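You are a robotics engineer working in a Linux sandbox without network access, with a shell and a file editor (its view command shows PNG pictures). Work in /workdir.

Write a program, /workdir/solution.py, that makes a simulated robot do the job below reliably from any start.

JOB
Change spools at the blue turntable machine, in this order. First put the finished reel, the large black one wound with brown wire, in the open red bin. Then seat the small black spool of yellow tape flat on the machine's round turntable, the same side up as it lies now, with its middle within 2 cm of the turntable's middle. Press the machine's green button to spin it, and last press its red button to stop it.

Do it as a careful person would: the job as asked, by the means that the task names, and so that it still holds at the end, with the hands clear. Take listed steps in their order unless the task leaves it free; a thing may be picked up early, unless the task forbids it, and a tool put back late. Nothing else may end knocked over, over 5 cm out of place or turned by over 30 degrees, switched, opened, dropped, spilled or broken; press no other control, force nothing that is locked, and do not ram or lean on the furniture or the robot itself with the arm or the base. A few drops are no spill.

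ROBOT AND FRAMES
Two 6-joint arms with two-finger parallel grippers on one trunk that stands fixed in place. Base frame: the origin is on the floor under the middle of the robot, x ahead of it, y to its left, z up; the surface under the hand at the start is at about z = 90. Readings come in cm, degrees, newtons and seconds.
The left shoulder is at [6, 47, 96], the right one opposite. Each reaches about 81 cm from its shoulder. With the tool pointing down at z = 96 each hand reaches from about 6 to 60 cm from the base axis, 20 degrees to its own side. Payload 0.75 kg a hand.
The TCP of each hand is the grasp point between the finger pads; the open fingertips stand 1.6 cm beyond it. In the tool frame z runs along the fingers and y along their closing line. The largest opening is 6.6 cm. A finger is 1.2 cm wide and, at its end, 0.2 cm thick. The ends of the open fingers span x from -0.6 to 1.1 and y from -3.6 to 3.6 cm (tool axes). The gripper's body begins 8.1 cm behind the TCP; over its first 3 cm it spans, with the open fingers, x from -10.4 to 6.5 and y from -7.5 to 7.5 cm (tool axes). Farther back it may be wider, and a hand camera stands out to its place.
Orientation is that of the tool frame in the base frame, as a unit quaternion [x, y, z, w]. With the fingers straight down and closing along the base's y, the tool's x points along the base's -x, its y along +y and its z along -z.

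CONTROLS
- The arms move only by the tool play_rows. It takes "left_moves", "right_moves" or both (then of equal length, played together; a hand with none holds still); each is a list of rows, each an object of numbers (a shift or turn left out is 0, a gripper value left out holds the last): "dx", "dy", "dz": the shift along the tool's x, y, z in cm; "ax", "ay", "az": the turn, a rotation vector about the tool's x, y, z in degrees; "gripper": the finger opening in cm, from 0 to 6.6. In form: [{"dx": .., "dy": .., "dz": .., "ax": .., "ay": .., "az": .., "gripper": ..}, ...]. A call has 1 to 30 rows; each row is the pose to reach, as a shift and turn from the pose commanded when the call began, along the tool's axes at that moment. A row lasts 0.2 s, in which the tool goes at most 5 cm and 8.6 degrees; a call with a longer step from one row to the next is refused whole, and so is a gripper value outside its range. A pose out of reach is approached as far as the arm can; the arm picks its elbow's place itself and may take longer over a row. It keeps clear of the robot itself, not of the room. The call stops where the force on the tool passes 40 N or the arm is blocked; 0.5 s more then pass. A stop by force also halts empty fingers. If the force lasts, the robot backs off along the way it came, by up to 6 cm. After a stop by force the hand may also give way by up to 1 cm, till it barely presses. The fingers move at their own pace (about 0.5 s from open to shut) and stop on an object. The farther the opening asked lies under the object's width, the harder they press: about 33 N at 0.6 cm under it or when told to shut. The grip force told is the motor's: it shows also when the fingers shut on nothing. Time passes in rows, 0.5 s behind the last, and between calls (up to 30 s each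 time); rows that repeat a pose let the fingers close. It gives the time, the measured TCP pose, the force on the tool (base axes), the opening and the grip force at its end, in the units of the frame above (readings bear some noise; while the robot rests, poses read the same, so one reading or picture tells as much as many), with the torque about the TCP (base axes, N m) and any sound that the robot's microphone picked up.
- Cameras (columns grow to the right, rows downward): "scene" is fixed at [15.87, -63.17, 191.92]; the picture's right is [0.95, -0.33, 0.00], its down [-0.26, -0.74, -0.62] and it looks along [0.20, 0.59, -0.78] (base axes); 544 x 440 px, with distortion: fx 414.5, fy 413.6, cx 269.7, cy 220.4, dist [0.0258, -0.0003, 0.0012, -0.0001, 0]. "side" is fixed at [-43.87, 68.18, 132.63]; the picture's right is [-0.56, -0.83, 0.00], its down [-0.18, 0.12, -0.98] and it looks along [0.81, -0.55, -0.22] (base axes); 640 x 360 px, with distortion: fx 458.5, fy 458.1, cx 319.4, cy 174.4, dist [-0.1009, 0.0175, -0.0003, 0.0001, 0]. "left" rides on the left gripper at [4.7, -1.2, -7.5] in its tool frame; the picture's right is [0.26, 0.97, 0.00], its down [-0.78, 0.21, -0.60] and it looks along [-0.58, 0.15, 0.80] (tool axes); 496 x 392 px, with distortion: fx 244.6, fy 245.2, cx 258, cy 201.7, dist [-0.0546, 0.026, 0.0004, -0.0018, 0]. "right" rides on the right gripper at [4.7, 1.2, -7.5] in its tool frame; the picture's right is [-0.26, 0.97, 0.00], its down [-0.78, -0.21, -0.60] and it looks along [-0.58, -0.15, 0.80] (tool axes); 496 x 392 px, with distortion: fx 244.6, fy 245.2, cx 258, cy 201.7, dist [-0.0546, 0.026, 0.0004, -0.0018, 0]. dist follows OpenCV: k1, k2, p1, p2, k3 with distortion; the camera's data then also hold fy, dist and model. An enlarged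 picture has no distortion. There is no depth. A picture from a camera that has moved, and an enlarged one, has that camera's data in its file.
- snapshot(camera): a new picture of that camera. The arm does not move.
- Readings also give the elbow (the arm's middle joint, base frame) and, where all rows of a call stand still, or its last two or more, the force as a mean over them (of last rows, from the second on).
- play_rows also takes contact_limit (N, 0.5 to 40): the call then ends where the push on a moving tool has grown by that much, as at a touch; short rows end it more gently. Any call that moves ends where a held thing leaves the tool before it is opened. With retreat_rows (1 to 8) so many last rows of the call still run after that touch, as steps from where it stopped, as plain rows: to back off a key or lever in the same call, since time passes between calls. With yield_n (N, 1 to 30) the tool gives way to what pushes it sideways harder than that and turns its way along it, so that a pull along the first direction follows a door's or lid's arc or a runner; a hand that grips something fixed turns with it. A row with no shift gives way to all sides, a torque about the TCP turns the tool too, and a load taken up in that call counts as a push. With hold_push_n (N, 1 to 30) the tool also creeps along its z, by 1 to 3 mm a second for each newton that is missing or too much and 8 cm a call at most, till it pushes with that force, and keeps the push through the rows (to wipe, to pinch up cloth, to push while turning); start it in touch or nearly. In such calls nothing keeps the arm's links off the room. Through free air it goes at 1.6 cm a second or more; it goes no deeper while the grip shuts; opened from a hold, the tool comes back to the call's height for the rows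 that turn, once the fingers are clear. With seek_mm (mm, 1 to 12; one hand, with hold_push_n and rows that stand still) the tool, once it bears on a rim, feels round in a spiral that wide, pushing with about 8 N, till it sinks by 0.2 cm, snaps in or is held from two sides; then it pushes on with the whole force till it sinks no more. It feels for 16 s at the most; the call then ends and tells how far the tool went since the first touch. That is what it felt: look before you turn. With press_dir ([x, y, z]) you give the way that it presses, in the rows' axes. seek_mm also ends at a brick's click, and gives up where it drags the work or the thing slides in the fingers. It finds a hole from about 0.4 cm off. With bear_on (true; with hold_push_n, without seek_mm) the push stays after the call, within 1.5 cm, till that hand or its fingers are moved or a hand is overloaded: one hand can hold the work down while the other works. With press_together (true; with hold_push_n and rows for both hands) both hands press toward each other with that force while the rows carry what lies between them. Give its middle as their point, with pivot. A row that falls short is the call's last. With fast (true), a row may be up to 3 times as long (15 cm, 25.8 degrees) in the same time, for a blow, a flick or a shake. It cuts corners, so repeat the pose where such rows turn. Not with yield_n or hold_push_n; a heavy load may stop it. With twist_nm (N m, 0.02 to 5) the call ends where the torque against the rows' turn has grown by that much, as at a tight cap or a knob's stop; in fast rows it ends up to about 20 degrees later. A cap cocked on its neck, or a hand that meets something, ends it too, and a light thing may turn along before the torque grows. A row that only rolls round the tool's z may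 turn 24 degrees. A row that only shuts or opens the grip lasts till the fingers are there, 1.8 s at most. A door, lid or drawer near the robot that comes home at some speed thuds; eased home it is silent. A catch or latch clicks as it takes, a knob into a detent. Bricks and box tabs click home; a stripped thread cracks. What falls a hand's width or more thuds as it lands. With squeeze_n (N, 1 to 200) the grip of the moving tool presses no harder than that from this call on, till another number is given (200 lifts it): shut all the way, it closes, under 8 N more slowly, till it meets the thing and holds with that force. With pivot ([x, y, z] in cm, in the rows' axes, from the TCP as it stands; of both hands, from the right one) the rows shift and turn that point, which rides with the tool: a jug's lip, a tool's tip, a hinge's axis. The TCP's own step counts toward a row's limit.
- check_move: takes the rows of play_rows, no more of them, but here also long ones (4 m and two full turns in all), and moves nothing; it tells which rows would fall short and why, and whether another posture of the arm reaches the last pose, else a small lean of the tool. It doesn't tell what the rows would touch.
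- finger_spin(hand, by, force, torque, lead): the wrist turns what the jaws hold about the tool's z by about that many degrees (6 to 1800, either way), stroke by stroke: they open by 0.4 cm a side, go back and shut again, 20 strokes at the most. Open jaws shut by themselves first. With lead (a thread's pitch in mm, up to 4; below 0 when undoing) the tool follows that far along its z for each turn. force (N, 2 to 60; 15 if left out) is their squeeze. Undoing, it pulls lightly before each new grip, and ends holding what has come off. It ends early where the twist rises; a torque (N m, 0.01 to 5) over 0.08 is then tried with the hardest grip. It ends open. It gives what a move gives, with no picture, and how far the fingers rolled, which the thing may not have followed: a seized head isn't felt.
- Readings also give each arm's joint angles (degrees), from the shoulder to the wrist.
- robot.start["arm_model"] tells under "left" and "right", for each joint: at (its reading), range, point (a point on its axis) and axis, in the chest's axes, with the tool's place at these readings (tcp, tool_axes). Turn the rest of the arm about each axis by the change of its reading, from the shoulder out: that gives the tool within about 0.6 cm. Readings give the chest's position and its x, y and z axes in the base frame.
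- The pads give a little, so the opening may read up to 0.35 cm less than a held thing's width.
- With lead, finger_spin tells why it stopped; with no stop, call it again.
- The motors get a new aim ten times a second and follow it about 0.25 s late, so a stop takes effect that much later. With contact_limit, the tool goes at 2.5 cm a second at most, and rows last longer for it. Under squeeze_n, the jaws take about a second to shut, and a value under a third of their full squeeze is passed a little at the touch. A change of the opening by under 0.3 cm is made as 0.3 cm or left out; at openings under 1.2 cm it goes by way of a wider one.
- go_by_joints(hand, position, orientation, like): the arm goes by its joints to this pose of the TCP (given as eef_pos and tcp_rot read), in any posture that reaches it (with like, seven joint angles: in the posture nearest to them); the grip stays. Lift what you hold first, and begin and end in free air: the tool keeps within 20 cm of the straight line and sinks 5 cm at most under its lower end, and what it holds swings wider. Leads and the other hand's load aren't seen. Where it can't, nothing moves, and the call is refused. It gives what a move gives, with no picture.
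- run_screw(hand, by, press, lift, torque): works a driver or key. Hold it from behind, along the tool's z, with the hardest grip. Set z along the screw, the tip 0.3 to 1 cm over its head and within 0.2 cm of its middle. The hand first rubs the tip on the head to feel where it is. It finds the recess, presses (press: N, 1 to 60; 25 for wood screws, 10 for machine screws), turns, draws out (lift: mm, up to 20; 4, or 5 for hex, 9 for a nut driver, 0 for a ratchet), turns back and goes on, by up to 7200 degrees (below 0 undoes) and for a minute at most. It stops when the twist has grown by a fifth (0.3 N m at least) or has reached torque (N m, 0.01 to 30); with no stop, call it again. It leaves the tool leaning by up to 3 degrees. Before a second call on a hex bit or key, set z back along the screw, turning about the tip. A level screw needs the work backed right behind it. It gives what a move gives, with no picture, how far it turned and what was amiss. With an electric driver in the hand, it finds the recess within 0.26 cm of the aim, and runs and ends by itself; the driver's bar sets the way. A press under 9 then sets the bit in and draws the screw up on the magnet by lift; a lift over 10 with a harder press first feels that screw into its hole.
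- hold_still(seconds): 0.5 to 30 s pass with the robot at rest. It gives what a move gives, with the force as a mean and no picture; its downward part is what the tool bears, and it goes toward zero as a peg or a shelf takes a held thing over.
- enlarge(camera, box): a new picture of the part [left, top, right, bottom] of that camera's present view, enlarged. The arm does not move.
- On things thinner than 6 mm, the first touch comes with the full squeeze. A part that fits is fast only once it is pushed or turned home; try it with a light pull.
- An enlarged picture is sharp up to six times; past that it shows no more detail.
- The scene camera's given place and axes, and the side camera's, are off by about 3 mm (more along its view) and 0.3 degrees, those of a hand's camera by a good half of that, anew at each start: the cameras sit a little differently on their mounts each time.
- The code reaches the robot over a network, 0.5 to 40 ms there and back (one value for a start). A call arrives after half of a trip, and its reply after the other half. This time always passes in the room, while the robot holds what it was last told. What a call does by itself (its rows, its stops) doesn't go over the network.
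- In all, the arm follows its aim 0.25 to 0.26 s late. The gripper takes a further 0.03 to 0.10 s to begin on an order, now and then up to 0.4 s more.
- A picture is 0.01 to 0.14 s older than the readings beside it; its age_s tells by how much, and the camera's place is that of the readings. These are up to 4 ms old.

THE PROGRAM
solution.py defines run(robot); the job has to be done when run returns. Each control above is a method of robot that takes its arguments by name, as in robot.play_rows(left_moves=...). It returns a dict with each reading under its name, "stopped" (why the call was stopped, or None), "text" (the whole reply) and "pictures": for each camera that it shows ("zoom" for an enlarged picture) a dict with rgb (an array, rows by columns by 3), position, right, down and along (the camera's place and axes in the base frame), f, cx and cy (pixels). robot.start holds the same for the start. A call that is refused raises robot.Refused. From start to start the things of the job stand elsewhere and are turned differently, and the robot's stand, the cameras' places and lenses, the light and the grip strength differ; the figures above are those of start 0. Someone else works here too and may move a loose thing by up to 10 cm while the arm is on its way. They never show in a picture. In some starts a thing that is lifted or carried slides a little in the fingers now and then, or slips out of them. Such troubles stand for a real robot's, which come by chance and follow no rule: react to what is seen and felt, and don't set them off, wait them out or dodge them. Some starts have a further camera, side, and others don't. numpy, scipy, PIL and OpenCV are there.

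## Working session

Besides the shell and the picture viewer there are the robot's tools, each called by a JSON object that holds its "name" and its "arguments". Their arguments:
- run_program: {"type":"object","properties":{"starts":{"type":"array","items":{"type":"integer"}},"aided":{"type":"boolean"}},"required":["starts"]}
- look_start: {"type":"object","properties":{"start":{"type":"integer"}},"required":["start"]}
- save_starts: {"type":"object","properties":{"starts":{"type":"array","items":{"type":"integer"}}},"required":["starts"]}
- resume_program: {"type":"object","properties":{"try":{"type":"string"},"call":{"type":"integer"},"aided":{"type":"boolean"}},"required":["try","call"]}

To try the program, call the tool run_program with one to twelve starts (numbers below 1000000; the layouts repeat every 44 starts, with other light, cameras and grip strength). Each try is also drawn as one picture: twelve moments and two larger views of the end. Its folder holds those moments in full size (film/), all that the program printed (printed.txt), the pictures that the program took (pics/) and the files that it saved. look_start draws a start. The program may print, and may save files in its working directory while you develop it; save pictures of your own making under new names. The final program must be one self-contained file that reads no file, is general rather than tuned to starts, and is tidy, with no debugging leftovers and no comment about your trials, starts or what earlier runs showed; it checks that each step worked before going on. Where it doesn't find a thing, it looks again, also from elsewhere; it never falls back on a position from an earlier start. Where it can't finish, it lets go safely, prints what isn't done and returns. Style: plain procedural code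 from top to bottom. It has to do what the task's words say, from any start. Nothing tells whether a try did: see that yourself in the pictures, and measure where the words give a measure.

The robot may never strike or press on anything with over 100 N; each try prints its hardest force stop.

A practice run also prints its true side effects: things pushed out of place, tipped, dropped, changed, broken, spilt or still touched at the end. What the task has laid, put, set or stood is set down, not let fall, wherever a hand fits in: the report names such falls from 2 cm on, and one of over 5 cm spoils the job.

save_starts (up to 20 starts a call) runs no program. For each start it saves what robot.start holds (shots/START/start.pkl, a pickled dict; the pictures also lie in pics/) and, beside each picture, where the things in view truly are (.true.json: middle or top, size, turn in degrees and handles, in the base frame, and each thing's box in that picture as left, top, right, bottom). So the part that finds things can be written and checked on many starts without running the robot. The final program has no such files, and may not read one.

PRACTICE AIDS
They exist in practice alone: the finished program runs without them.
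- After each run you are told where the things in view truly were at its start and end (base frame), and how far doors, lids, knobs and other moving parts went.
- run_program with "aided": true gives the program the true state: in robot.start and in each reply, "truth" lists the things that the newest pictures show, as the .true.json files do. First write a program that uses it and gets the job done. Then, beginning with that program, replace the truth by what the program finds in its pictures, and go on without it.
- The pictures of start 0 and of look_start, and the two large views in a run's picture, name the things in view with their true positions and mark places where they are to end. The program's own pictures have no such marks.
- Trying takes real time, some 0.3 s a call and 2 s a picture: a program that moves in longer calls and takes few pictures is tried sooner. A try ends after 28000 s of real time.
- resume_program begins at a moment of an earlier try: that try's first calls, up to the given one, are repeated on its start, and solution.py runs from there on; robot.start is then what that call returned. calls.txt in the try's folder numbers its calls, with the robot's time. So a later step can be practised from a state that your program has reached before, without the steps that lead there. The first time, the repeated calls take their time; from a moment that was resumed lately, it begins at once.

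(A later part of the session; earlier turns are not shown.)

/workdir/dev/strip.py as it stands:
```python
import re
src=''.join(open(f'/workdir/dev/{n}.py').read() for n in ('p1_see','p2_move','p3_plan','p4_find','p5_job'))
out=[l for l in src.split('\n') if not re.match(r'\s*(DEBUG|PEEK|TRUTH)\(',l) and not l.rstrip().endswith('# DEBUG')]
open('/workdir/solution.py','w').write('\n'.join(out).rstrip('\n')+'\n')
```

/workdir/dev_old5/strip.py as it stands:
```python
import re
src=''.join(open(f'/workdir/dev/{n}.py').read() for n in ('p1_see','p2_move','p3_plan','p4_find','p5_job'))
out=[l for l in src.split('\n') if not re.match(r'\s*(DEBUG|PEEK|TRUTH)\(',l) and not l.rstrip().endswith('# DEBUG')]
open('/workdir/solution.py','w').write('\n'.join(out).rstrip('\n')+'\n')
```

```bash
cd /workdir && cat dev/p1_see.py
```

```text
"""Changes spools at the turntable machine: reel into the bin, tape onto the turntable, green button, red button.

The fixed cameras find the things, and a hand's camera steers that hand over the last centimetres.
After each step the bench is surveyed anew, and the first step that is not yet done comes next.
"""
import cv2
import numpy as np
from scipy.interpolate import interp1d
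from scipy.ndimage import map_coordinates
from scipy.spatial.transform import Rotation

# ---------------------------------------------------------------- shapes (cm)
# A shape is a list of convex parts, each with the kind of its surface.
MARKED, PLAIN, WOUND, HIDDEN = 1, 2, 3, 4
UP = np.array([0.0, 0.0, 1.0])
LEVEL, QUARTER = Rotation.identity(), Rotation.from_euler("y", 90, degrees=True)
BENCH, DECK, PLATE = 90.0, 100.0, 101.7
# Rings in a picture, as shares of an outline's size, and how much the shape's colour counts on each.
SOLID, HOLLOW = ((0.4, 0.3), (0.8, 0.7), (1.25, -1.0)), ((0.5, -0.3), (0.92, -0.7), (1.12, 1.0))


def unit(vectors):
    return vectors / (np.linalg.norm(vectors, axis=-1, keepdims=True) + 1e-9)


def bearing(vectors):
    return np.degrees(np.arctan2(vectors[..., 1], vectors[..., 0]))


def toward(headings):
    return np.stack([np.cos(np.radians(headings)), np.sin(np.radians(headings)), 0 * headings], -1)


def yawed(headings):
    return Rotation.from_rotvec(np.multiply.outer(headings, UP), degrees=True)


def choices(*ranges):
    """Every combination of the ranges' values, as one flat array for each range."""
    return [grid.ravel().astype(float) for grid in np.meshgrid(*ranges, indexing="ij")]


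def disc(radius, low, high, corners=36):
    turn = np.linspace(0, 2 * np.pi, corners, endpoint=False)
    return np.array([[radius * np.cos(a), radius * np.sin(a), z] for z in (low, high) for a in turn])


def block(xs, ys, zs):
    return np.array([[x, y, z] for x in xs for y in ys for z in zs], float)


def spool(radius, height, wound, winding):
    """A spool about its middle, with its axis along z."""
    half = height / 2
    parts = [(disc(radius, -half, 0.25 - half), MARKED), (disc(wound, 0.25 - half, half - 0.25), WOUND),
             (disc(radius, half - 0.25, half), MARKED)]
    return dict(colour="black", winding=winding, parts=parts, size=(radius, half), hull=disc(radius, -half, half, 12),
                rings=SOLID)


def open_bin():
    """The bin about its middle, with x from its low front, which bears a label, to its back."""
    side = [(-8.5, -3.75), (-8.5, -0.35), (-5.1, 3.75), (8.5, 3.75), (8.5, -3.75)]
    walls = [np.array([[x, way * y, z] for x, z in side for y in (4.95, 5.25)]) for way in (1, -1)]
    plates = [block(xs, (-5.25, 5.25), (-3.75, top)) for xs, top in (((-8.5, 8.5), -3.45), ((8.2, 8.5), 3.75),
                                                                     ((-8.5, -8.2), -0.35))]
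    label = block((-8.51, -8.5), (-4.8, 4.8), (-3.65, -0.55))
    return dict(colour="red", parts=[(part, MARKED) for part in walls + plates] + [(label, HIDDEN)],
                size=(8.5, 5.25, 3.75), hull=np.vstack(walls), rings=SOLID)


def turntable_machine():
    """The machine about the middle of its turntable's plate, with its buttons toward -x."""
    parts = [(block((-27.6, 27.6), (-25.4, 25.4), (-10.6, DECK - PLATE)), MARKED), (disc(21.35, -0.2, 0.85), PLAIN),
             (block((-27.8, -27.7), (-25.4, 25.4), (-11.7, -2.2)), HIDDEN)]
    return dict(colour="blue", parts=parts, hull=disc(21.3, 0, 0, 24), rings=HOLLOW)


def button_pair():
    """The red button about the middle of its face, which looks toward z, with the green one beside it."""
    face = disc(0.5, 0, 0, 6)
    return dict(colour="red or green", parts=[(disc(1.08, -0.5, 0) + place, MARKED) for place in BUTTONS.values()],
                hull=disc(1.08, -0.5, 0, 12), rings=SOLID,
                never=(("green", face + BUTTONS["red"]), ("red", face + BUTTONS["green"])))


# The buttons within their pair, from a button to its lamp, and from the middle of the plate to the pair.
BUTTONS = {"green": np.array([0.0, -4.8, 0.0]), "red": np.zeros(3)}
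TO_LAMP, TO_BUTTONS = np.array([-2.5, 0.0, -1.0]), np.array([-29.3, -18.4, -6.7])
SHAPES = {"reel": spool(4.96, 6.0, 4.42, "brown"), "tape": spool(3.16, 2.8, 2.83, "yellow"), "bin": open_bin(),
          "machine": turntable_machine(), "button pair": button_pair()}

# One finger in the tool frame, y counted from its gripping edge: sections from the tip upward.
FINGER = [(1.6, (-0.15, 0.84), (0.0, 0.2)), (-2.0, (-1.4, 1.56), (0.32, 1.75)),
          (-4.3, (-2.2, 2.8), (0.5, 2.7)), (-5.3, (-2.2, 2.8), (0.4, 2.8)), (-6.6, (-1.8, 1.7), (0.5, 2.8))]


def finger_parts(opening, sections=FINGER):
    rings = [block(xs, ys, [z]) + [0, opening / 2, 0] for z, xs, ys in sections]
    return [(np.vstack(pair) * [1, side, 1], MARKED) for side in (1, -1) for pair in zip(rings, rings[1:])]


# ---------------------------------------------------------------- pictures
def make_view(picture):
    """A picture as an undistorted pinhole view."""
    rgb = np.ascontiguousarray(picture["rgb"])
    f, cx, cy = picture["f"], picture["cx"], picture["cy"]
    if picture.get("dist") is not None:
        given = np.array([[f, 0, cx], [0, picture.get("fy", f), cy], [0, 0, 1]])
        wanted = np.array([[f, 0, cx], [0, f, cy], [0, 0, 1]])
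        maps = cv2.initUndistortRectifyMap(given, np.array(picture["dist"], float), None, wanted,
                                           rgb.shape[1::-1], cv2.CV_32FC1)
        rgb = cv2.remap(rgb, *maps, cv2.INTER_CUBIC, borderMode=cv2.BORDER_REPLICATE)
    axes = Rotation.from_matrix([picture["right"], picture["down"], picture["along"]]).as_matrix()
    return dict(rgb=cv2.GaussianBlur(rgb.astype(np.float32), (0, 0), 0.7), eye=np.array(picture["position"], float),
                axes=axes, f=f, centre=np.array([cx, cy]), hidden=np.zeros(rgb.shape[:2], np.uint8))


def project(view, points):
    local = (np.asarray(points, float) - view["eye"]) @ view["axes"].T
    return view["centre"] + view["f"] * local[..., :2] / np.maximum(local[..., 2:], 0.3)


def sample(image, pixels, order=1, outside=0):
    return map_coordinates(image, [pixels[..., 1], pixels[..., 0]], order=order, cval=outside)


def fill_hull(canvas, pixels, value):
    hull = cv2.convexHull(np.clip(pixels, -2e4, 2e4).astype(np.float32), returnPoints=False)[:, 0]
    cv2.fillConvexPoly(canvas, np.round(np.clip(pixels[hull], -2e4, 2e4) * 16).astype(np.int32), value, shift=4)
    return hull


def hide(view, parts, pos, rot):
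    """Marks what these parts cover as not to be judged."""
    cover = np.zeros_like(view["hidden"])
    for corners, _ in parts:
        fill_hull(cover, project(view, pos + rot.apply(corners)), 1)
    view["hidden"] |= cv2.dilate(cover, np.ones((7, 7), np.uint8))


def ramp(value, low, high):
    return np.clip((value - low) / (high - low), 0, 1)


def colour(view, name):
    """How well each pixel has that colour, from 0 to 1."""
    if name not in view:
        r, g, b = np.moveaxis(view["rgb"], 2, 0)
        most, least = view["rgb"].max(2), view["rgb"].min(2)
        if name == "black":
            fit = ramp(most, 95, 70) * ramp(most - least - 0.15 * most, 18, 8)
        elif name == "red":
            fit = ramp((r - g - np.maximum(g - b, 0)) / (r + 10), 0.18, 0.3)
        elif name == "blue":
            fit = ramp((b - r) / (b + r + 10), 0.1, 0.2)
        elif name == "green":
            fit = ramp((g - np.maximum(r, b)) / (g + 10), 0.1, 0.2) * ramp(g, 30, 45)
        elif name == "red or green":
            fit = np.maximum(colour(view, "red"), colour(view, "green"))
        elif name == "yellow":
            fit = ramp((g - b - np.abs(r - g)) / (r + 10), 0.16, 0.24)
        else:
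            fit = ramp((r - b) / (r + 10), 0.12, 0.22) * ramp(g / (r + 1), 0.9, 0.84) * ramp(g / (r + 1), 0.4, 0.5)
            wood = np.percentile(r[fit >= fit.max()], 70)
            fit *= ramp(r / (wood + 1), 0.68, 0.54)
        view[name] = fit.astype(np.float32)
    return view[name]


# ---------------------------------------------------------------- fitting a shape's outline
def draw_shape(view, parts, pos, rot):
    """The kind of surface at each pixel, and the parts' outlines as closed chains of their corners."""
    canvas = np.zeros_like(view["hidden"])
    chains = []
    eye = rot.inv().apply(view["eye"] - pos)
    for corners, kind in sorted(parts, key=lambda part: -np.linalg.norm(part[0].mean(0) - eye)):
        hull = fill_hull(canvas, project(view, pos + rot.apply(corners)), kind)
        if kind != WOUND:
            chains.append(corners[hull])
    canvas[view["hidden"] > 0] = HIDDEN
    return canvas, chains


def outline(view, parts, pos, rot):
    """Points of the shape on the visible border of its marked surfaces, with outward normals in the picture."""
    canvas, chains = draw_shape(view, parts, pos, rot)
    points, normals = [], []
    for chain in chains:
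        pixels = project(view, pos + rot.apply(chain))
        steps = np.roll(pixels, -1, 0) - pixels
        lengths = np.linalg.norm(steps, axis=1) + 1e-9
        ends = np.cumsum(lengths)
        places = np.arange(0, ends[-1] - 1e-6, np.clip(ends[-1] / 100, 1.5, max(6, ends[-1] / 600)))
        side = np.searchsorted(ends, places, side="right")
        share = (1 - (ends[side] - places) / lengths[side])[:, None]
        points.append(chain[side] * (1 - share) + np.roll(chain, -1, 0)[side] * share)
        normals.append(steps[side][:, ::-1] * [1, -1] / lengths[side, None])
    points, normals = np.vstack(points), np.vstack(normals)
    pixels = project(view, pos + rot.apply(points))
    behind, ahead = (sample(canvas, pixels + way * normals, 0, HIDDEN) for way in (-1.6, 1.6))
    normals *= np.where(behind == MARKED, 1, -1)[:, None]
    keep = ((behind == MARKED) != (ahead == MARKED)) & (behind != HIDDEN) & (ahead != HIDDEN)
    keep &= sample(canvas, pixels - 3.5 * normals, 0) == MARKED
    return points[keep], normals[keep]


def find_edges(view, name, pixels, normals, reach):
    """For each pixel, how far along its normal the colour ends, and whether such an edge is there."""
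    steps = np.arange(-reach - 3, reach + 3.1, 0.5)
    lines = pixels[:, None] + steps[:, None] * normals[:, None]
    shade = np.stack([sample(view["rgb"][..., k], lines) for k in range(3)], -1)
    match = sample(colour(view, name), lines)
    seen = sample(view["hidden"], lines, 0, 1) == 0
    slope = np.linalg.norm(shade[:, 7:-5] - shade[:, 5:-7], axis=2)
    drop = np.maximum(match[:, :-12], match[:, 2:-10]) - np.minimum(match[:, 12:], match[:, 10:-2])
    score = np.minimum(slope, 12 + 0.3 * slope) * (drop > 0.4) * seen[:, :-12] * seen[:, 12:]
    score[:, 1:-1] *= (slope[:, 1:-1] >= slope[:, 2:]) & (slope[:, 1:-1] >= slope[:, :-2])
    best = 1 + np.argmax((score / (1 + (steps[6:-6] / reach) ** 2))[:, 1:-1], 1)
    rows = np.arange(len(best))
    before, peak, after = (slope[rows, best + k] for k in (-1, 0, 1))
    fine = 0.25 * (after - before) / np.maximum(2 * peak - before - after, 1e-3)
    return steps[6:-6][best] + np.clip(fine, -0.5, 0.5), score[rows, best] > 4


def fit_shape(view, shape, pos, rot, shift_sd, turn_sd):
    """Moves a shape till its outline lies on the picture's edges.

    The spreads (cm, degrees; base axes) tell how far the guess may be off. Gives the pose and
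    the share of the visible outline that found its edge.
    """
    widest = (0.2 + np.max(shift_sd)) * view["f"] / max(np.linalg.norm(pos - view["eye"]), 8)
    spread = np.r_[np.broadcast_to(shift_sd, 3), np.radians(np.broadcast_to(turn_sd, 3))] + 1e-6
    move = np.zeros(6)

    def posed(move):
        return pos + move[:3], Rotation.from_rotvec(move[3:]) * rot

    def pixels_at(move, points):
        at, turned = posed(move)
        return project(view, at + turned.apply(points))

    support = 0.0
    for reach in np.maximum(np.round(widest * np.array([1, 0.6, 0.33, 0.17, 0.1])), 3):
        points, normals = outline(view, shape["parts"], *posed(move))
        if len(points) < 15:
            return pos, rot, 0.0
        pixels = pixels_at(move, points)
        offsets, found = find_edges(view, shape["colour"], pixels, normals, reach)
        edges = pixels + offsets[:, None] * normals
        slopes = np.stack([((pixels_at(move + 1e-3 * nudge, points) - pixels) * normals).sum(1) * 1e3
                           for nudge in np.eye(6)], 1)
        for width in np.geomspace(reach, max(reach / 4, 1.0), 4):
            gaps = ((edges - pixels_at(move, points)) * normals).sum(1)
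            weighted = slopes.T * found / (1 + (gaps / width) ** 2) ** 2 * min(1, 40 / len(gaps)) / (0.6 * width) ** 2
            move += np.linalg.solve(weighted @ slopes + np.diag(spread ** -2.0), weighted @ gaps - move / spread ** 2)
        gaps = ((edges - pixels_at(move, points)) * normals).sum(1)
        support = float(np.mean(found & (np.abs(gaps) < 1.5 + 0.01 * np.ptp(pixels, axis=0).max())))
    return (*posed(move), support)


def likeness(view, shape, places, rot):
    """For each place, how well the picture has the shape's colours within its outline and not around it."""
    tint = np.maximum(colour(view, shape["colour"]), 0.8 * colour(view, shape.get("winding", shape["colour"])))
    middles = project(view, places)[:, None]
    corners = project(view, places[:, None] + rot.apply(shape["hull"])) - middles
    rim = np.take_along_axis(corners, np.argmax(corners @ toward(np.arange(0, 360, 22.5))[:, :2].T, 1)[..., None], 1)
    rim = np.concatenate([rim, (rim + np.roll(rim, 1, 1)) / 2], 1)
    score = 0
    for scale, weight in shape["rings"]:
        pixels = middles + scale * rim
        seen = sample(view["hidden"], pixels, 0, 1) == 0
        score += weight * ((sample(tint, pixels, 0) - 0.5) * seen).sum(1) / np.maximum(seen.sum(1), 20)
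    return score


def judge(view, shape, pos, rot):
    """From 0 to 1, how well a shape's surfaces have their colours; less where little of it is in sight."""
    canvas = draw_shape(view, shape["parts"], pos, rot)[0]
    whole = cv2.contourArea(cv2.convexHull(project(view, pos + rot.apply(shape["hull"])).astype(np.float32))) + 1
    marked, wound = canvas == MARKED, canvas == WOUND
    mark = ramp(colour(view, shape["colour"])[marked].sum() / (marked.sum() + 1), 0.2, 0.5)
    if "winding" in shape:
        share = (colour(view, shape["winding"])[wound].sum() + 0.02 * whole) / (wound.sum() + 0.04 * whole)
        mark *= 0.6 + 0.4 * ramp(share, 0.15, 0.35)
    for name, points in shape.get("never", ()):
        mark *= 1 - np.mean(sample(colour(view, name), project(view, pos + rot.apply(points))))
    return mark * ramp(np.count_nonzero(canvas % HIDDEN) / whole, 0.15, 0.5)


def search(view, shape, places, turns, shift_sd, turn_sd, count):
    """Fits a shape at its likeliest guesses, each turn with its own places. Gives the best pose and a mark."""
    tint = np.maximum(colour(view, shape["colour"]), colour(view, shape.get("winding", shape["colour"])))
    worth_a_look = np.maximum(cv2.blur(tint, (9, 9)), view["hidden"] | (shape["rings"] is HOLLOW))
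    likely = []
    for spots, rot in zip(places, turns):
        spots = spots[sample(worth_a_look, project(view, spots), 0) > 0.2]
        scores = likeness(view, shape, spots, rot) if len(spots) else np.zeros(1)
        for _ in range(5):
            if scores.max() > 0.15:
                likely.append((scores.max(), spots[np.argmax(scores)], rot))
                scores[np.linalg.norm(spots - likely[-1][1], axis=1) < 2.5] = 0
    best = None, None, 0.0
    for _, pos, rot in sorted(likely, key=lambda guess: -guess[0])[:count]:
        pos, rot, support = fit_shape(view, shape, pos, rot, shift_sd, turn_sd)
        best = max(best, (pos, rot, support * judge(view, shape, pos, rot)), key=lambda fit: fit[2])
    return best
```

```bash
cd /workdir && python3 dev/strip.py && python3 -m py_compile solution.py && awk 'length>120' solution.py; grep -n -i "debug\|peek\|truth\|open(" solution.py; python3 -m pyflakes solution.py 2>&1 | head; wc solution.py; cp solution.py dev/final_v2.py
```

```text
python3.13: No module named pyflakes
 1216  7857 61275 solution.py
```

{"name": "run_program", "arguments": {"starts": [112,113,114,115,116,117,118,119,120,121,122,123]}}

```text
start 112: the program ran to its end; ended at 220 s after 178 calls; force stops 0; side effects: none; picture: runs/029_start112/film.png
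truly, at the start (base frame, cm): welding wire reel middle [34.2, -15.9, 93.0], turned 21.0 degrees; finished parts bin middle [43.9, -43.4, 93.7], turned -130.0 degrees; label tape middle [40.5, -1.1, 91.4], turned 16.0 degrees; wheel balancer table top top [60.0, 35.0, 101.7], turned -90.0 degrees; wheel balancer start button middle [31.2, 21.4, 95.0], slid to -0.0 (shut 0.0, open 0.4); wheel balancer stop button middle [31.2, 16.6, 95.0], slid to -0.0 (shut 0.0, open 0.4); wheel balancer table middle [60.0, 35.0, 101.1], turned to 0.0 degrees (shut 0.0, open 360.0); aero bench drawer middle [43.3, -30.0, 77.3], slid to 0.0 (shut 0.0, open 35.1)
truly, at the end (base frame, cm): welding wire reel middle [44.5, -43.8, 95.3], turned -38.0 degrees; finished parts bin middle [43.9, -43.4, 93.7], turned -129.0 degrees; label tape middle [60.0, 35.2, 103.1], turned -61.0 degrees; wheel balancer table top top [60.0, 35.0, 101.7], turned 137.0 degrees; wheel balancer start button middle [31.2, 21.4, 95.0], slid to -0.0 (shut 0.0, open 0.4); wheel balancer stop button middle [31.2, 16.6, 95.0], slid to -0.0 (shut 0.0, open 0.4)
truly, parts that move: wheel balancer start button slides from 0 (shut) to 4 (open) mm: -0 at the start, -0 to 2.8 on the way, -0 at the end; wheel balancer stop button slides from 0 (shut) to 4 (open) mm: -0 at the start, -0 to 2.8 on the way, -0 at the end; wheel balancer table turns from 0 (shut) to 360 (open) degrees: 0 at the start, 0 to 1307.4 on the way, 1307.4 at the end; aero bench drawer slides from 0 (shut) to 351 (open) mm: 0 at the start, 0 to 0 on the way, 0 at the end
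Done.

start 113: the program ran to its end; ended at 184 s after 136 calls; force stops 0; side effects: none; picture: runs/029_start113/film.png
truly, at the start (base frame, cm): welding wire reel middle [46.9, 8.0, 93.0], turned 100.0 degrees; finished parts bin middle [49.9, -21.4, 93.7], turned -171.0 degrees; label tape middle [30.2, 5.3, 91.4], turned -72.0 degrees; wheel balancer table top top [60.0, 50.0, 101.7], turned -90.0 degrees; wheel balancer start button middle [31.2, 36.4, 95.0], slid to -0.0 (shut 0.0, open 0.4); wheel balancer stop button middle [31.2, 31.6, 95.0], slid to -0.0 (shut 0.0, open 0.4); wheel balancer table middle [60.0, 50.0, 101.1], turned to 0.0 degrees (shut 0.0, open 360.0)
truly, at the end (base frame, cm): welding wire reel middle [49.8, -24.4, 95.3], turned 100.0 degrees; finished parts bin middle [49.9, -21.4, 93.7], turned -171.0 degrees; label tape middle [60.6, 49.7, 103.1], turned -175.0 degrees; wheel balancer table top top [60.0, 50.0, 101.7], turned 103.0 degrees; wheel balancer start button middle [31.2, 36.4, 95.0], slid to -0.0 (shut 0.0, open 0.4); wheel balancer stop button middle [31.2, 31.6, 95.0], slid to -0.0 (shut 0.0, open 0.4); wing model middle [37.0, -90.2, 92.0], turned -90.0 degrees
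truly, parts that move: wheel balancer start button slides from 0 (shut) to 4 (open) mm: -0 at the start, -0 to 4 on the way, -0 at the end; wheel balancer stop button slides from 0 (shut) to 4 (open) mm: -0 at the start, -0 to 3 on the way, -0 at the end; wheel balancer table turns from 0 (shut) to 360 (open) degrees: 0 at the start, -4.9 to 1272.6 on the way, 1272.6 at the end; aero bench drawer slides from 0 (shut) to 351 (open) mm: 0 at the start, 0 to 0 on the way, 0 at the end
Done.

start 114: the program ran to its end; ended at 226 s after 157 calls; force stops 0; side effects: none; picture: runs/029_start114/film.png
truly, at the start (base frame, cm): welding wire reel middle [49.2, -25.0, 93.0], turned -31.0 degrees; finished parts bin middle [61.2, -44.8, 93.7], turned -178.0 degrees; label tape middle [66.3, -7.9, 91.4], turned -61.0 degrees; wheel balancer table top top [70.0, 35.0, 101.7], turned -90.0 degrees; wheel balancer start button middle [41.2, 21.4, 95.0], slid to -0.0 (shut 0.0, open 0.4); wheel balancer stop button middle [41.2, 16.6, 95.0], slid to -0.0 (shut 0.0, open 0.4)
truly, at the end (base frame, cm): welding wire reel middle [62.9, -45.2, 95.3], turned 90.0 degrees; finished parts bin middle [61.2, -44.8, 93.7], turned -178.0 degrees; label tape middle [70.3, 35.0, 103.1], turned 82.0 degrees; wheel balancer table top top [70.0, 35.0, 101.7], turned -77.0 degrees; wheel balancer start button middle [41.2, 21.4, 95.0], slid to -0.0 (shut 0.0, open 0.4); wheel balancer stop button middle [41.2, 16.6, 95.0], slid to -0.0 (shut 0.0, open 0.4)
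truly, parts that move: wheel balancer start button slides from 0 (shut) to 4 (open) mm: -0 at the start, -0 to 4 on the way, -0 at the end; wheel balancer stop button slides from 0 (shut) to 4 (open) mm: -0 at the start, -0 to 3.5 on the way, -0 at the end; aero bench drawer slides from 0 (shut) to 351 (open) mm: 0 at the start, 0 to 0 on the way, 0 at the end; wheel balancer table turns from 0 (shut) to 360 (open) degrees: 0 at the start, -3.7 to 1453.1 on the way, 1453.1 at the end
Done.

start 115: the program ran to its end; ended at 265 s after 203 calls; force stops 0; side effects: none; picture: runs/029_start115/film.png
truly, at the start (base frame, cm): welding wire reel middle [41.2, -9.4, 93.0], turned 10.0 degrees; finished parts bin middle [33.0, -34.8, 93.7], turned -170.0 degrees; label tape middle [28.4, 2.2, 91.4], turned -97.0 degrees; wheel balancer table top top [60.0, 35.0, 101.7], turned -90.0 degrees; wheel balancer start button middle [31.2, 21.4, 95.0], slid to -0.0 (shut 0.0, open 0.4); wheel balancer stop button middle [31.2, 16.6, 95.0], slid to -0.0 (shut 0.0, open 0.4); wheel balancer table middle [60.0, 35.0, 101.1], turned to 0.0 degrees (shut 0.0, open 360.0); aero bench drawer middle [43.3, -30.0, 77.3], slid to 0.0 (shut 0.0, open 35.1)
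truly, at the end (base frame, cm): welding wire reel middle [33.1, -35.8, 95.3], turned -79.0 degrees; finished parts bin middle [33.0, -34.8, 93.7], turned -170.0 degrees; label tape middle [60.2, 35.3, 103.1], turned 84.0 degrees; wheel balancer table top top [60.0, 35.0, 101.7], turned 99.0 degrees; wheel balancer start button middle [31.2, 21.4, 95.0], slid to -0.0 (shut 0.0, open 0.4); wheel balancer stop button middle [31.2, 16.6, 95.0], slid to -0.0 (shut 0.0, open 0.4)
truly, parts that move: wheel balancer start button slides from 0 (shut) to 4 (open) mm: -0 at the start, -0 to 3.3 on the way, -0 at the end; wheel balancer stop button slides from 0 (shut) to 4 (open) mm: -0 at the start, -0 to 3.7 on the way, -0 at the end; wheel balancer table turns from 0 (shut) to 360 (open) degrees: 0 at the start, 0 to 1268.7 on the way, 1268.7 at the end; aero bench drawer slides from 0 (shut) to 351 (open) mm: 0 at the start, 0 to 0 on the way, 0 at the end
Setback: the bin has moved
Setback: the bin has moved
Done.

start 116: the program ran to its end; ended at 284 s after 208 calls; force stops 3, the hardest at 40 N; side effects: none; picture: runs/029_start116/film.png
truly, at the start (base frame, cm): welding wire reel middle [36.0, -26.8, 93.0], turned 27.0 degrees; finished parts bin middle [41.3, -53.0, 93.7], turned 41.0 degrees; label tape middle [39.4, -7.8, 91.4], turned -119.0 degrees; wheel balancer table top top [60.0, 25.0, 101.7], turned -90.0 degrees; wheel balancer start button middle [31.2, 11.4, 95.0], slid to -0.0 (shut 0.0, open 0.4); wheel balancer stop button middle [31.2, 6.6, 95.0], slid to -0.0 (shut 0.0, open 0.4); wheel balancer table middle [60.0, 25.0, 101.1], turned to 0.0 degrees (shut 0.0, open 360.0)
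truly, at the end (base frame, cm): welding wire reel middle [40.7, -53.1, 95.3], turned -50.0 degrees; finished parts bin middle [41.3, -53.0, 93.7], turned 41.0 degrees; label tape middle [59.9, 24.7, 103.1], turned -42.0 degrees; wheel balancer table top top [60.0, 25.0, 101.7], turned -59.0 degrees; wheel balancer start button middle [31.2, 11.4, 95.0], slid to -0.0 (shut 0.0, open 0.4); wheel balancer stop button middle [31.2, 6.6, 95.0], slid to -0.0 (shut 0.0, open 0.4)
truly, parts that move: wheel balancer start button slides from 0 (shut) to 4 (open) mm: -0 at the start, -0 to 3 on the way, -0 at the end; wheel balancer stop button slides from 0 (shut) to 4 (open) mm: -0 at the start, -0 to 3.7 on the way, -0 at the end; wheel balancer table turns from 0 (shut) to 360 (open) degrees: 0 at the start, 0 to 1471.1 on the way, 1471.1 at the end; aero bench drawer slides from 0 (shut) to 351 (open) mm: 0 at the start, 0 to 0 on the way, 0 at the end; damper dyno stop button slides from 0 (shut) to 4 (open) mm: -0 at the start, -0 to -0 on the way, -0 at the end
Setback: the tape slipped out of the fingers
Setback: the fingers did not get round the tape
While getting clear: the hand met something
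While getting clear: the hand met something
While getting clear: the hand met something
Done.

start 117: the program ran to its end; ended at 204 s after 146 calls; force stops 0; side effects: none; picture: runs/029_start117/film.png
truly, at the start (base frame, cm): welding wire reel middle [49.9, 9.5, 93.0], turned -68.0 degrees; finished parts bin middle [66.8, -25.6, 93.7], turned -178.0 degrees; label tape middle [69.7, 14.3, 91.4], turned 76.0 degrees; wheel balancer table top top [65.0, 50.0, 101.7], turned -90.0 degrees; wheel balancer start button middle [36.2, 36.4, 95.0], slid to -0.0 (shut 0.0, open 0.4); wheel balancer stop button middle [36.2, 31.6, 95.0], slid to -0.0 (shut 0.0, open 0.4); wheel balancer table middle [65.0, 50.0, 101.1], turned to 0.0 degrees (shut 0.0, open 360.0)
truly, at the end (base frame, cm): welding wire reel middle [68.0, -27.4, 95.3], turned -83.0 degrees; finished parts bin middle [66.8, -25.6, 93.7], turned -178.0 degrees; label tape middle [65.7, 49.6, 103.1], turned -58.0 degrees; wheel balancer table top top [65.0, 50.0, 101.7], turned 148.0 degrees; wheel balancer start button middle [36.2, 36.4, 95.0], slid to -0.0 (shut 0.0, open 0.4); wheel balancer stop button middle [36.2, 31.6, 95.0], slid to -0.0 (shut 0.0, open 0.4)
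truly, parts that move: wheel balancer start button slides from 0 (shut) to 4 (open) mm: -0 at the start, -0 to 3 on the way, -0 at the end; wheel balancer stop button slides from 0 (shut) to 4 (open) mm: -0 at the start, -0 to 4 on the way, -0 at the end; wheel balancer table turns from 0 (shut) to 360 (open) degrees: 0 at the start, 0 to 1317.9 on the way, 1317.9 at the end; aero bench drawer slides from 0 (shut) to 351 (open) mm: 0 at the start, 0 to 0 on the way, 0 at the end
Setback: the tape slipped out of the fingers
Done.

start 118: the program ran to its end; ended at 234 s after 164 calls; force stops 0; side effects: spool was dropped, not set down; welding wire reel was let fall 10 cm into its place; picture: runs/029_start118/film.png
truly, at the start (base frame, cm): welding wire reel middle [34.3, -4.7, 93.0], turned -108.0 degrees; finished parts bin middle [36.4, -37.7, 93.7], turned 49.0 degrees; label tape middle [45.2, -4.2, 91.4], turned 91.0 degrees; wheel balancer table top top [60.0, 35.0, 101.7], turned -90.0 degrees; wheel balancer start button middle [31.2, 21.4, 95.0], slid to -0.0 (shut 0.0, open 0.4); wheel balancer stop button middle [31.2, 16.6, 95.0], slid to -0.0 (shut 0.0, open 0.4); wheel balancer table middle [60.0, 35.0, 101.1], turned to 0.0 degrees (shut 0.0, open 360.0); aero bench drawer middle [43.3, -30.0, 77.3], slid to 0.0 (shut 0.0, open 35.1)
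truly, at the end (base frame, cm): welding wire reel middle [38.1, -41.1, 95.3], turned 142.0 degrees; finished parts bin middle [36.3, -38.1, 93.7], turned 51.0 degrees; label tape middle [60.2, 35.0, 103.1], turned 40.0 degrees; wheel balancer table top top [60.0, 35.0, 101.7], turned 169.0 degrees; wheel balancer start button middle [31.2, 21.4, 95.0], slid to -0.0 (shut 0.0, open 0.4); wheel balancer stop button middle [31.2, 16.6, 95.0], slid to -0.0 (shut 0.0, open 0.4)
truly, parts that move: wheel balancer start button slides from 0 (shut) to 4 (open) mm: -0 at the start, -0 to 2.8 on the way, -0 at the end; wheel balancer stop button slides from 0 (shut) to 4 (open) mm: -0 at the start, -0 to 3.8 on the way, -0 at the end; wheel balancer table turns from 0 (shut) to 360 (open) degrees: 0 at the start, -2.6 to 1339.1 on the way, 1339.1 at the end; aero bench drawer slides from 0 (shut) to 351 (open) mm: 0 at the start, 0 to 0 on the way, 0 at the end
Setback: the reel slipped out of the fingers
Setback: the reel slipped out of the fingers
Done.

start 119: the program ran to its end; ended at 258 s after 191 calls; force stops 0; side effects: none; picture: runs/029_start119/film.png
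truly, at the start (base frame, cm): welding wire reel middle [39.4, -11.9, 93.0], turned -103.0 degrees; finished parts bin middle [42.4, -32.4, 93.7], turned 75.0 degrees; label tape middle [46.6, 3.4, 91.4], turned 179.0 degrees; wheel balancer table top top [60.0, 35.0, 101.7], turned -90.0 degrees; wheel balancer start button middle [31.2, 21.4, 95.0], slid to -0.0 (shut 0.0, open 0.4); wheel balancer stop button middle [31.2, 16.6, 95.0], slid to -0.0 (shut 0.0, open 0.4); wheel balancer table middle [60.0, 35.0, 101.1], turned to 0.0 degrees (shut 0.0, open 360.0); aero bench drawer middle [43.3, -30.0, 77.3], slid to 0.0 (shut 0.0, open 35.1)
truly, at the end (base frame, cm): welding wire reel middle [42.6, -32.1, 95.3], turned -14.0 degrees; finished parts bin middle [42.4, -32.4, 93.7], turned 75.0 degrees; label tape middle [60.7, 35.2, 103.1], turned 104.0 degrees; wheel balancer table top top [60.0, 35.0, 101.7], turned -153.0 degrees; wheel balancer start button middle [31.2, 21.4, 95.0], slid to -0.0 (shut 0.0, open 0.4); wheel balancer stop button middle [31.2, 16.6, 95.0], slid to -0.0 (shut 0.0, open 0.4)
truly, parts that move: wheel balancer start button slides from 0 (shut) to 4 (open) mm: -0 at the start, -0 to 3.7 on the way, -0 at the end; wheel balancer stop button slides from 0 (shut) to 4 (open) mm: -0 at the start, -0 to 3.3 on the way, -0 at the end; wheel balancer table turns from 0 (shut) to 360 (open) degrees: 0 at the start, 0 to 1377.1 on the way, 1377.1 at the end; aero bench drawer slides from 0 (shut) to 351 (open) mm: 0 at the start, 0 to 0 on the way, 0 at the end
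Setback: the tape slipped out of the fingers
Done.

start 120: the program ran to its end; ended at 195 s after 137 calls; force stops 0; side effects: none; picture: runs/029_start120/film.png
truly, at the start (base frame, cm): welding wire reel middle [48.1, -10.5, 93.0], turned -78.0 degrees; finished parts bin middle [51.4, -28.3, 93.7], turned -167.0 degrees; label tape middle [45.1, 0.8, 91.4], turned 75.0 degrees; wheel balancer table top top [70.0, 35.0, 101.7], turned -90.0 degrees; wheel balancer start button middle [41.2, 21.4, 95.0], slid to -0.0 (shut 0.0, open 0.4); wheel balancer stop button middle [41.2, 16.6, 95.0], slid to -0.0 (shut 0.0, open 0.4)
truly, at the end (base frame, cm): welding wire reel middle [51.3, -28.1, 95.3], turned -74.0 degrees; finished parts bin middle [51.4, -28.3, 93.7], turned -167.0 degrees; label tape middle [69.9, 35.1, 103.1], turned -40.0 degrees; wheel balancer table top top [70.0, 35.0, 101.7], turned 174.0 degrees; wheel balancer start button middle [41.2, 21.4, 95.0], slid to -0.0 (shut 0.0, open 0.4); wheel balancer stop button middle [41.2, 16.6, 95.0], slid to -0.0 (shut 0.0, open 0.4)
truly, parts that move: wheel balancer start button slides from 0 (shut) to 4 (open) mm: -0 at the start, -0 to 3.3 on the way, -0 at the end; wheel balancer stop button slides from 0 (shut) to 4 (open) mm: -0 at the start, -0 to 2.9 on the way, -0 at the end; aero bench drawer slides from 0 (shut) to 351 (open) mm: 0 at the start, 0 to 0 on the way, 0 at the end; wheel balancer table turns from 0 (shut) to 360 (open) degrees: 0 at the start, 0 to 1343.9 on the way, 1343.9 at the end
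Done.

start 121: the program ran to its end; ended at 221 s after 151 calls; force stops 0; side effects: none; picture: runs/029_start121/film.png
truly, at the start (base frame, cm): welding wire reel middle [36.8, 10.1, 93.0], turned -178.0 degrees; finished parts bin middle [33.6, -14.7, 93.7], turned 52.0 degrees; label tape middle [28.8, 26.6, 91.4], turned -82.0 degrees; wheel balancer table top top [60.0, 50.0, 101.7], turned -90.0 degrees; wheel balancer start button middle [31.2, 36.4, 95.0], slid to -0.0 (shut 0.0, open 0.4); wheel balancer stop button middle [31.2, 31.6, 95.0], slid to -0.0 (shut 0.0, open 0.4); wheel balancer table middle [60.0, 50.0, 101.1], turned to 0.0 degrees (shut 0.0, open 360.0)
truly, at the end (base frame, cm): welding wire reel middle [32.6, -14.5, 95.4], turned 142.0 degrees; finished parts bin middle [33.6, -14.7, 93.7], turned 52.0 degrees; label tape middle [60.9, 50.9, 103.1], turned 110.0 degrees; wheel balancer table top top [60.0, 50.0, 101.7], turned 110.0 degrees; wheel balancer start button middle [31.2, 36.4, 95.0], slid to -0.0 (shut 0.0, open 0.4); wheel balancer stop button middle [31.2, 31.6, 95.0], slid to -0.0 (shut 0.0, open 0.4); wing model middle [37.0, -90.2, 92.0], turned -90.0 degrees
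truly, parts that move: wheel balancer start button slides from 0 (shut) to 4 (open) mm: -0 at the start, -0 to 3.1 on the way, -0 at the end; wheel balancer stop button slides from 0 (shut) to 4 (open) mm: -0 at the start, -0 to 4 on the way, -0 at the end; wheel balancer table turns from 0 (shut) to 360 (open) degrees: 0 at the start, -6.5 to 1279.8 on the way, 1279.8 at the end; aero bench drawer slides from 0 (shut) to 351 (open) mm: 0 at the start, 0 to 0 on the way, 0 at the end
Setback: the reel has moved
Done.

start 122: the program ran to its end; ended at 178 s after 138 calls; force stops 0; side effects: none; picture: runs/029_start122/film.png
truly, at the start (base frame, cm): welding wire reel middle [38.1, -19.4, 93.0], turned -83.0 degrees; finished parts bin middle [47.2, -39.4, 93.7], turned -121.0 degrees; label tape middle [34.2, -0.3, 91.4], turned -68.0 degrees; wheel balancer table top top [60.0, 35.0, 101.7], turned -90.0 degrees; wheel balancer start button middle [31.2, 21.4, 95.0], slid to -0.0 (shut 0.0, open 0.4); wheel balancer stop button middle [31.2, 16.6, 95.0], slid to -0.0 (shut 0.0, open 0.4); wheel balancer table middle [60.0, 35.0, 101.1], turned to 0.0 degrees (shut 0.0, open 360.0); aero bench drawer middle [43.3, -30.0, 77.3], slid to 0.0 (shut 0.0, open 35.1)
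truly, at the end (base frame, cm): welding wire reel middle [47.2, -39.1, 95.3], turned 147.0 degrees; finished parts bin middle [47.2, -39.4, 93.7], turned -121.0 degrees; label tape middle [60.2, 35.4, 103.1], turned 137.0 degrees; wheel balancer table top top [60.0, 35.0, 101.7], turned 130.0 degrees; wheel balancer start button middle [31.2, 21.4, 95.0], slid to -0.0 (shut 0.0, open 0.4); wheel balancer stop button middle [31.2, 16.6, 95.0], slid to -0.0 (shut 0.0, open 0.4)
truly, parts that move: wheel balancer start button slides from 0 (shut) to 4 (open) mm: -0 at the start, -0 to 2.8 on the way, -0 at the end; wheel balancer stop button slides from 0 (shut) to 4 (open) mm: -0 at the start, -0 to 4 on the way, -0 at the end; wheel balancer table turns from 0 (shut) to 360 (open) degrees: 0 at the start, -3.1 to 1299.9 on the way, 1299.9 at the end; aero bench drawer slides from 0 (shut) to 351 (open) mm: 0 at the start, 0 to 0 on the way, 0 at the end
Done.

start 123: the program ran to its end; ended at 236 s after 163 calls; force stops 0; side effects: none; picture: runs/029_start123/film.png
truly, at the start (base frame, cm): welding wire reel middle [36.3, -4.6, 93.0], turned -154.0 degrees; finished parts bin middle [43.1, -31.6, 93.7], turned -103.0 degrees; label tape middle [28.5, 14.8, 91.4], turned 66.0 degrees; wheel balancer table top top [60.0, 35.0, 101.7], turned -90.0 degrees; wheel balancer start button middle [31.2, 21.4, 95.0], slid to -0.0 (shut 0.0, open 0.4); wheel balancer stop button middle [31.2, 16.6, 95.0], slid to -0.0 (shut 0.0, open 0.4); wheel balancer table middle [60.0, 35.0, 101.1], turned to 0.0 degrees (shut 0.0, open 360.0); aero bench drawer middle [43.3, -30.0, 77.3], slid to 0.0 (shut 0.0, open 35.1)
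truly, at the end (base frame, cm): welding wire reel middle [44.3, -32.2, 95.4], turned -12.0 degrees; finished parts bin middle [43.1, -31.6, 93.7], turned -103.0 degrees; label tape middle [60.1, 35.5, 103.1], turned -80.0 degrees; wheel balancer table top top [60.0, 35.0, 101.7], turned 143.0 degrees; wheel balancer start button middle [31.2, 21.4, 95.0], slid to -0.0 (shut 0.0, open 0.4); wheel balancer stop button middle [31.2, 16.6, 95.0], slid to -0.0 (shut 0.0, open 0.4)
truly, parts that move: wheel balancer start button slides from 0 (shut) to 4 (open) mm: -0 at the start, -0 to 4 on the way, -0 at the end; wheel balancer stop button slides from 0 (shut) to 4 (open) mm: -0 at the start, -0 to 3.7 on the way, -0 at the end; wheel balancer table turns from 0 (shut) to 360 (open) degrees: 0 at the start, -2.5 to 1312.6 on the way, 1312.6 at the end; aero bench drawer slides from 0 (shut) to 351 (open) mm: 0 at the start, 0 to 0 on the way, 0 at the end
Setback: the reel slipped out of the fingers
Done.
```

View /workdir/runs/029_start118/film.png

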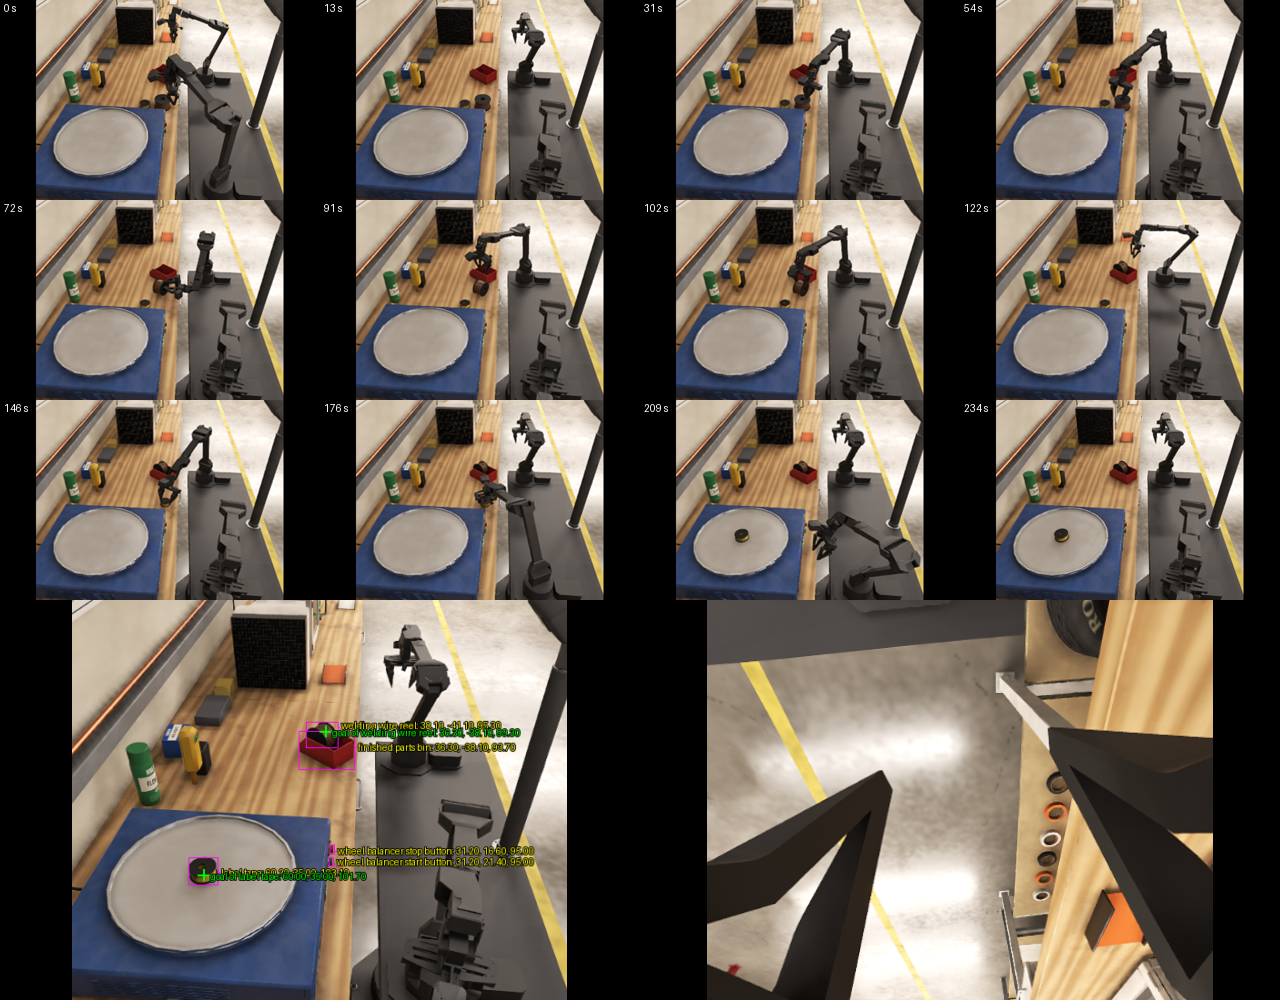

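```bash
cd /workdir && cmp solution.py dev/final_v2.py && echo same; for s in 118 116; do echo == $s; awk '{printf "%s:%s%s ", $1, $2, ($4=="play_rows"?"":substr($4,1,2))}' runs/029_start$s/calls.txt; echo; ls runs/029_start$s/pics | grep png | tr '\n' ' '; echo; done
```

```text
same
== 118
1:1.3go 2:2.1go 3:6.8 4:8.1 5:8.9go 6:12.4 7:13.1go 8:13.2sn 9:13.3en 10:19.3 11:21.3 12:22.0 13:22.0sn 14:23.6 15:23.6sn 16:25.2 17:26.0 18:27.3 19:28.4 20:28.5sn 21:30.8 22:31.5go 23:33.1 24:35.0 25:40.0 26:41.9 27:42.7go 28:42.7en 29:48.8 30:50.5 31:51.2 32:51.3sn 33:52.9 34:52.9sn 35:54.5 36:55.8 37:57.0 38:57.0sn 39:61.2 40:65.7 41:66.7 42:66.7sn 43:67.9 44:68.6 45:69.3 46:70.1 47:71.0 48:72.0 49:72.7 50:73.6 51:74.8 52:75.9 53:78.2 54:83.2 55:85.4 56:86.1 57:86.2sn 58:86.2en 59:91.2 60:93.0 61:93.7 62:93.8sn 63:95.1 64:95.1sn 65:96.5 66:97.3 67:97.3sn 68:98.5 69:98.5sn 70:100.5 71:101.9 72:103.0 73:103.1sn 74:108.8 75:109.6go 76:114.6 77:115.3go 78:115.4en 79:116.2en 80:116.4en 81:122.4 82:127.0 83:127.7 84:127.7sn 85:129.3 86:129.4sn 87:131.2 88:132.9 89:134.2 90:135.4 91:135.4sn 92:138.5 93:138.5sn 94:139.3 95:140.4 96:141.4 97:142.1 98:143.1 99:144.0 100:144.9 101:145.9 102:146.8 103:147.9 104:148.7 105:149.8 106:151.9 107:157.0 108:158.7 109:159.5go 110:159.5en 111:166.3 112:168.4 113:169.1 114:169.2sn 115:170.8 116:170.8sn 117:172.6 118:174.3 119:175.7 120:176.8 121:176.8sn 122:182.2 123:184.3 124:184.4sn 125:185.2 126:186.3 127:187.0 128:187.8 129:188.5 130:189.2 131:190.2 132:191.1 133:191.9 134:193.8 135:196.0 136:200.9 137:201.7 138:202.4go 139:202.5en 140:203.5en 141:208.8 142:210.9 143:211.7 144:211.7sn 145:212.9 146:212.9sn 147:214.4 148:215.6 149:216.3 150:217.2 151:218.6 152:218.6sn 153:220.0 154:221.1 155:221.8 156:222.6 157:223.5 158:224.9 159:224.9sn 160:229.9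 161:232.2 162:233.0go 163:233.0en 164:233.9en 
000_left.png 000_right.png 000_scene.png 000_side.png 010_scene.png 011_zoom.png 016_right.png 018_right.png 024_right.png 034_zoom.png 039_right.png 041_right.png 046_right.png 052_right.png 070_right.png 071_zoom.png 076_right.png 078_right.png 082_right.png 084_right.png 089_right.png 096_zoom.png 097_zoom.png 098_zoom.png 103_right.png 106_right.png 111_right.png 114_right.png 133_zoom.png 138_left.png 140_left.png 146_left.png 149_left.png 166_zoom.png 167_zoom.png 172_left.png 174_left.png 180_left.png 188_left.png 193_zoom.png 194_zoom.png 
== 116
1:0.8go 2:1.6go 3:5.0 4:5.8go 5:10.5 6:12.6 7:13.3go 8:13.3sn 9:13.5en 10:19.4 11:20.1 12:20.2sn 13:21.6 14:21.6sn 15:23.2 16:24.5 17:25.6 18:25.7sn 19:28.1 20:32.6 21:33.3 22:33.4sn 23:34.5 24:35.2 25:36.0 26:36.7 27:37.4 28:38.1 29:39.1 30:40.0 31:40.7 32:41.8 33:42.9 34:44.0 35:46.3 36:51.3 37:54.2 38:55.0 39:55.0sn 40:55.1en 41:60.1 42:61.0 43:61.9 44:62.0sn 45:63.5 46:63.5sn 47:65.5 48:66.9 49:68.0 50:68.0sn 51:73.3 52:74.4 53:74.4sn 54:75.2 55:75.2en 56:76.4 57:77.3 58:78.3 59:79.2 60:80.1 61:81.0 62:82.0 63:82.9 64:83.6 65:84.3 66:85.1 67:85.8 68:86.5 69:87.2 70:88.2 71:89.1 72:89.8 73:91.1 74:93.5 75:96.8 76:97.6go 77:97.6en 78:104.1 79:105.7 80:106.6 81:106.6sn 82:108.0 83:108.7 84:108.7sn 85:110.7 86:111.4 87:113.2 88:114.5 89:115.6 90:115.6sn 91:118.5 92:118.5sn 93:119.3 94:120.4 95:121.2 96:121.9 97:122.6 98:123.3 99:124.1 100:125.0 101:125.9 102:126.6 103:127.8 104:129.9 105:135.0 106:136.3 107:137.1go 108:137.1en 109:143.8 110:147.0 111:147.7 112:147.7sn 113:149.1 114:149.8 115:149.8sn 116:151.7 117:152.6 118:154.1 119:155.4 120:157.3 121:158.1go 122:159.6 123:161.3 124:166.3 125:170.4 126:171.2go 127:171.2en 128:177.9 129:181.0 130:181.9 131:181.9sn 132:183.3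 133:184.0 134:184.9 135:184.9sn 136:185.7 137:186.4 138:186.4sn 139:188.4 140:189.7 141:190.8 142:191.9 143:192.7go 144:193.8 145:195.0 146:195.8go 147:196.9 148:198.0 149:198.8go 150:203.7 151:208.2 152:209.1 153:209.8go 154:209.8en 155:216.4 156:219.5 157:220.3 158:220.3sn 159:221.7 160:221.7sn 161:223.4 162:224.6 163:226.3 164:227.2 165:228.6 166:229.8 167:229.8sn 168:235.0 169:237.1 170:237.1sn 171:238.3 172:239.0 173:240.1 174:240.8 175:241.6 176:242.3 177:243.0 178:244.3 179:246.5 180:251.4 181:252.5 182:253.3go 183:253.3en 184:254.0en 185:259.1 186:261.8 187:262.5 188:262.6sn 189:263.7 190:263.8sn 191:265.1 192:266.3 193:267.0 194:267.9 195:269.2 196:269.3sn 197:270.6 198:271.7 199:272.5 200:273.2 201:274.1 202:275.4 203:275.4sn 204:280.4 205:282.9 206:283.7go 207:283.7en 208:284.4en 
000_left.png 000_right.png 000_scene.png 000_side.png 010_scene.png 011_zoom.png 015_right.png 017_right.png 022_right.png 027_right.png 047_right.png 048_zoom.png 053_right.png 055_right.png 060_right.png 064_right.png 066_zoom.png 092_zoom.png 097_right.png 100_right.png 107_right.png 110_right.png 128_zoom.png 133_left.png 136_left.png 151_zoom.png 156_left.png 160_left.png 163_left.png 181_zoom.png 186_left.png 188_left.png 196_left.png 199_left.png 213_zoom.png 214_zoom.png 219_left.png 221_left.png 228_left.png 235_left.png 240_zoom.png 241_zoom.png 
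```

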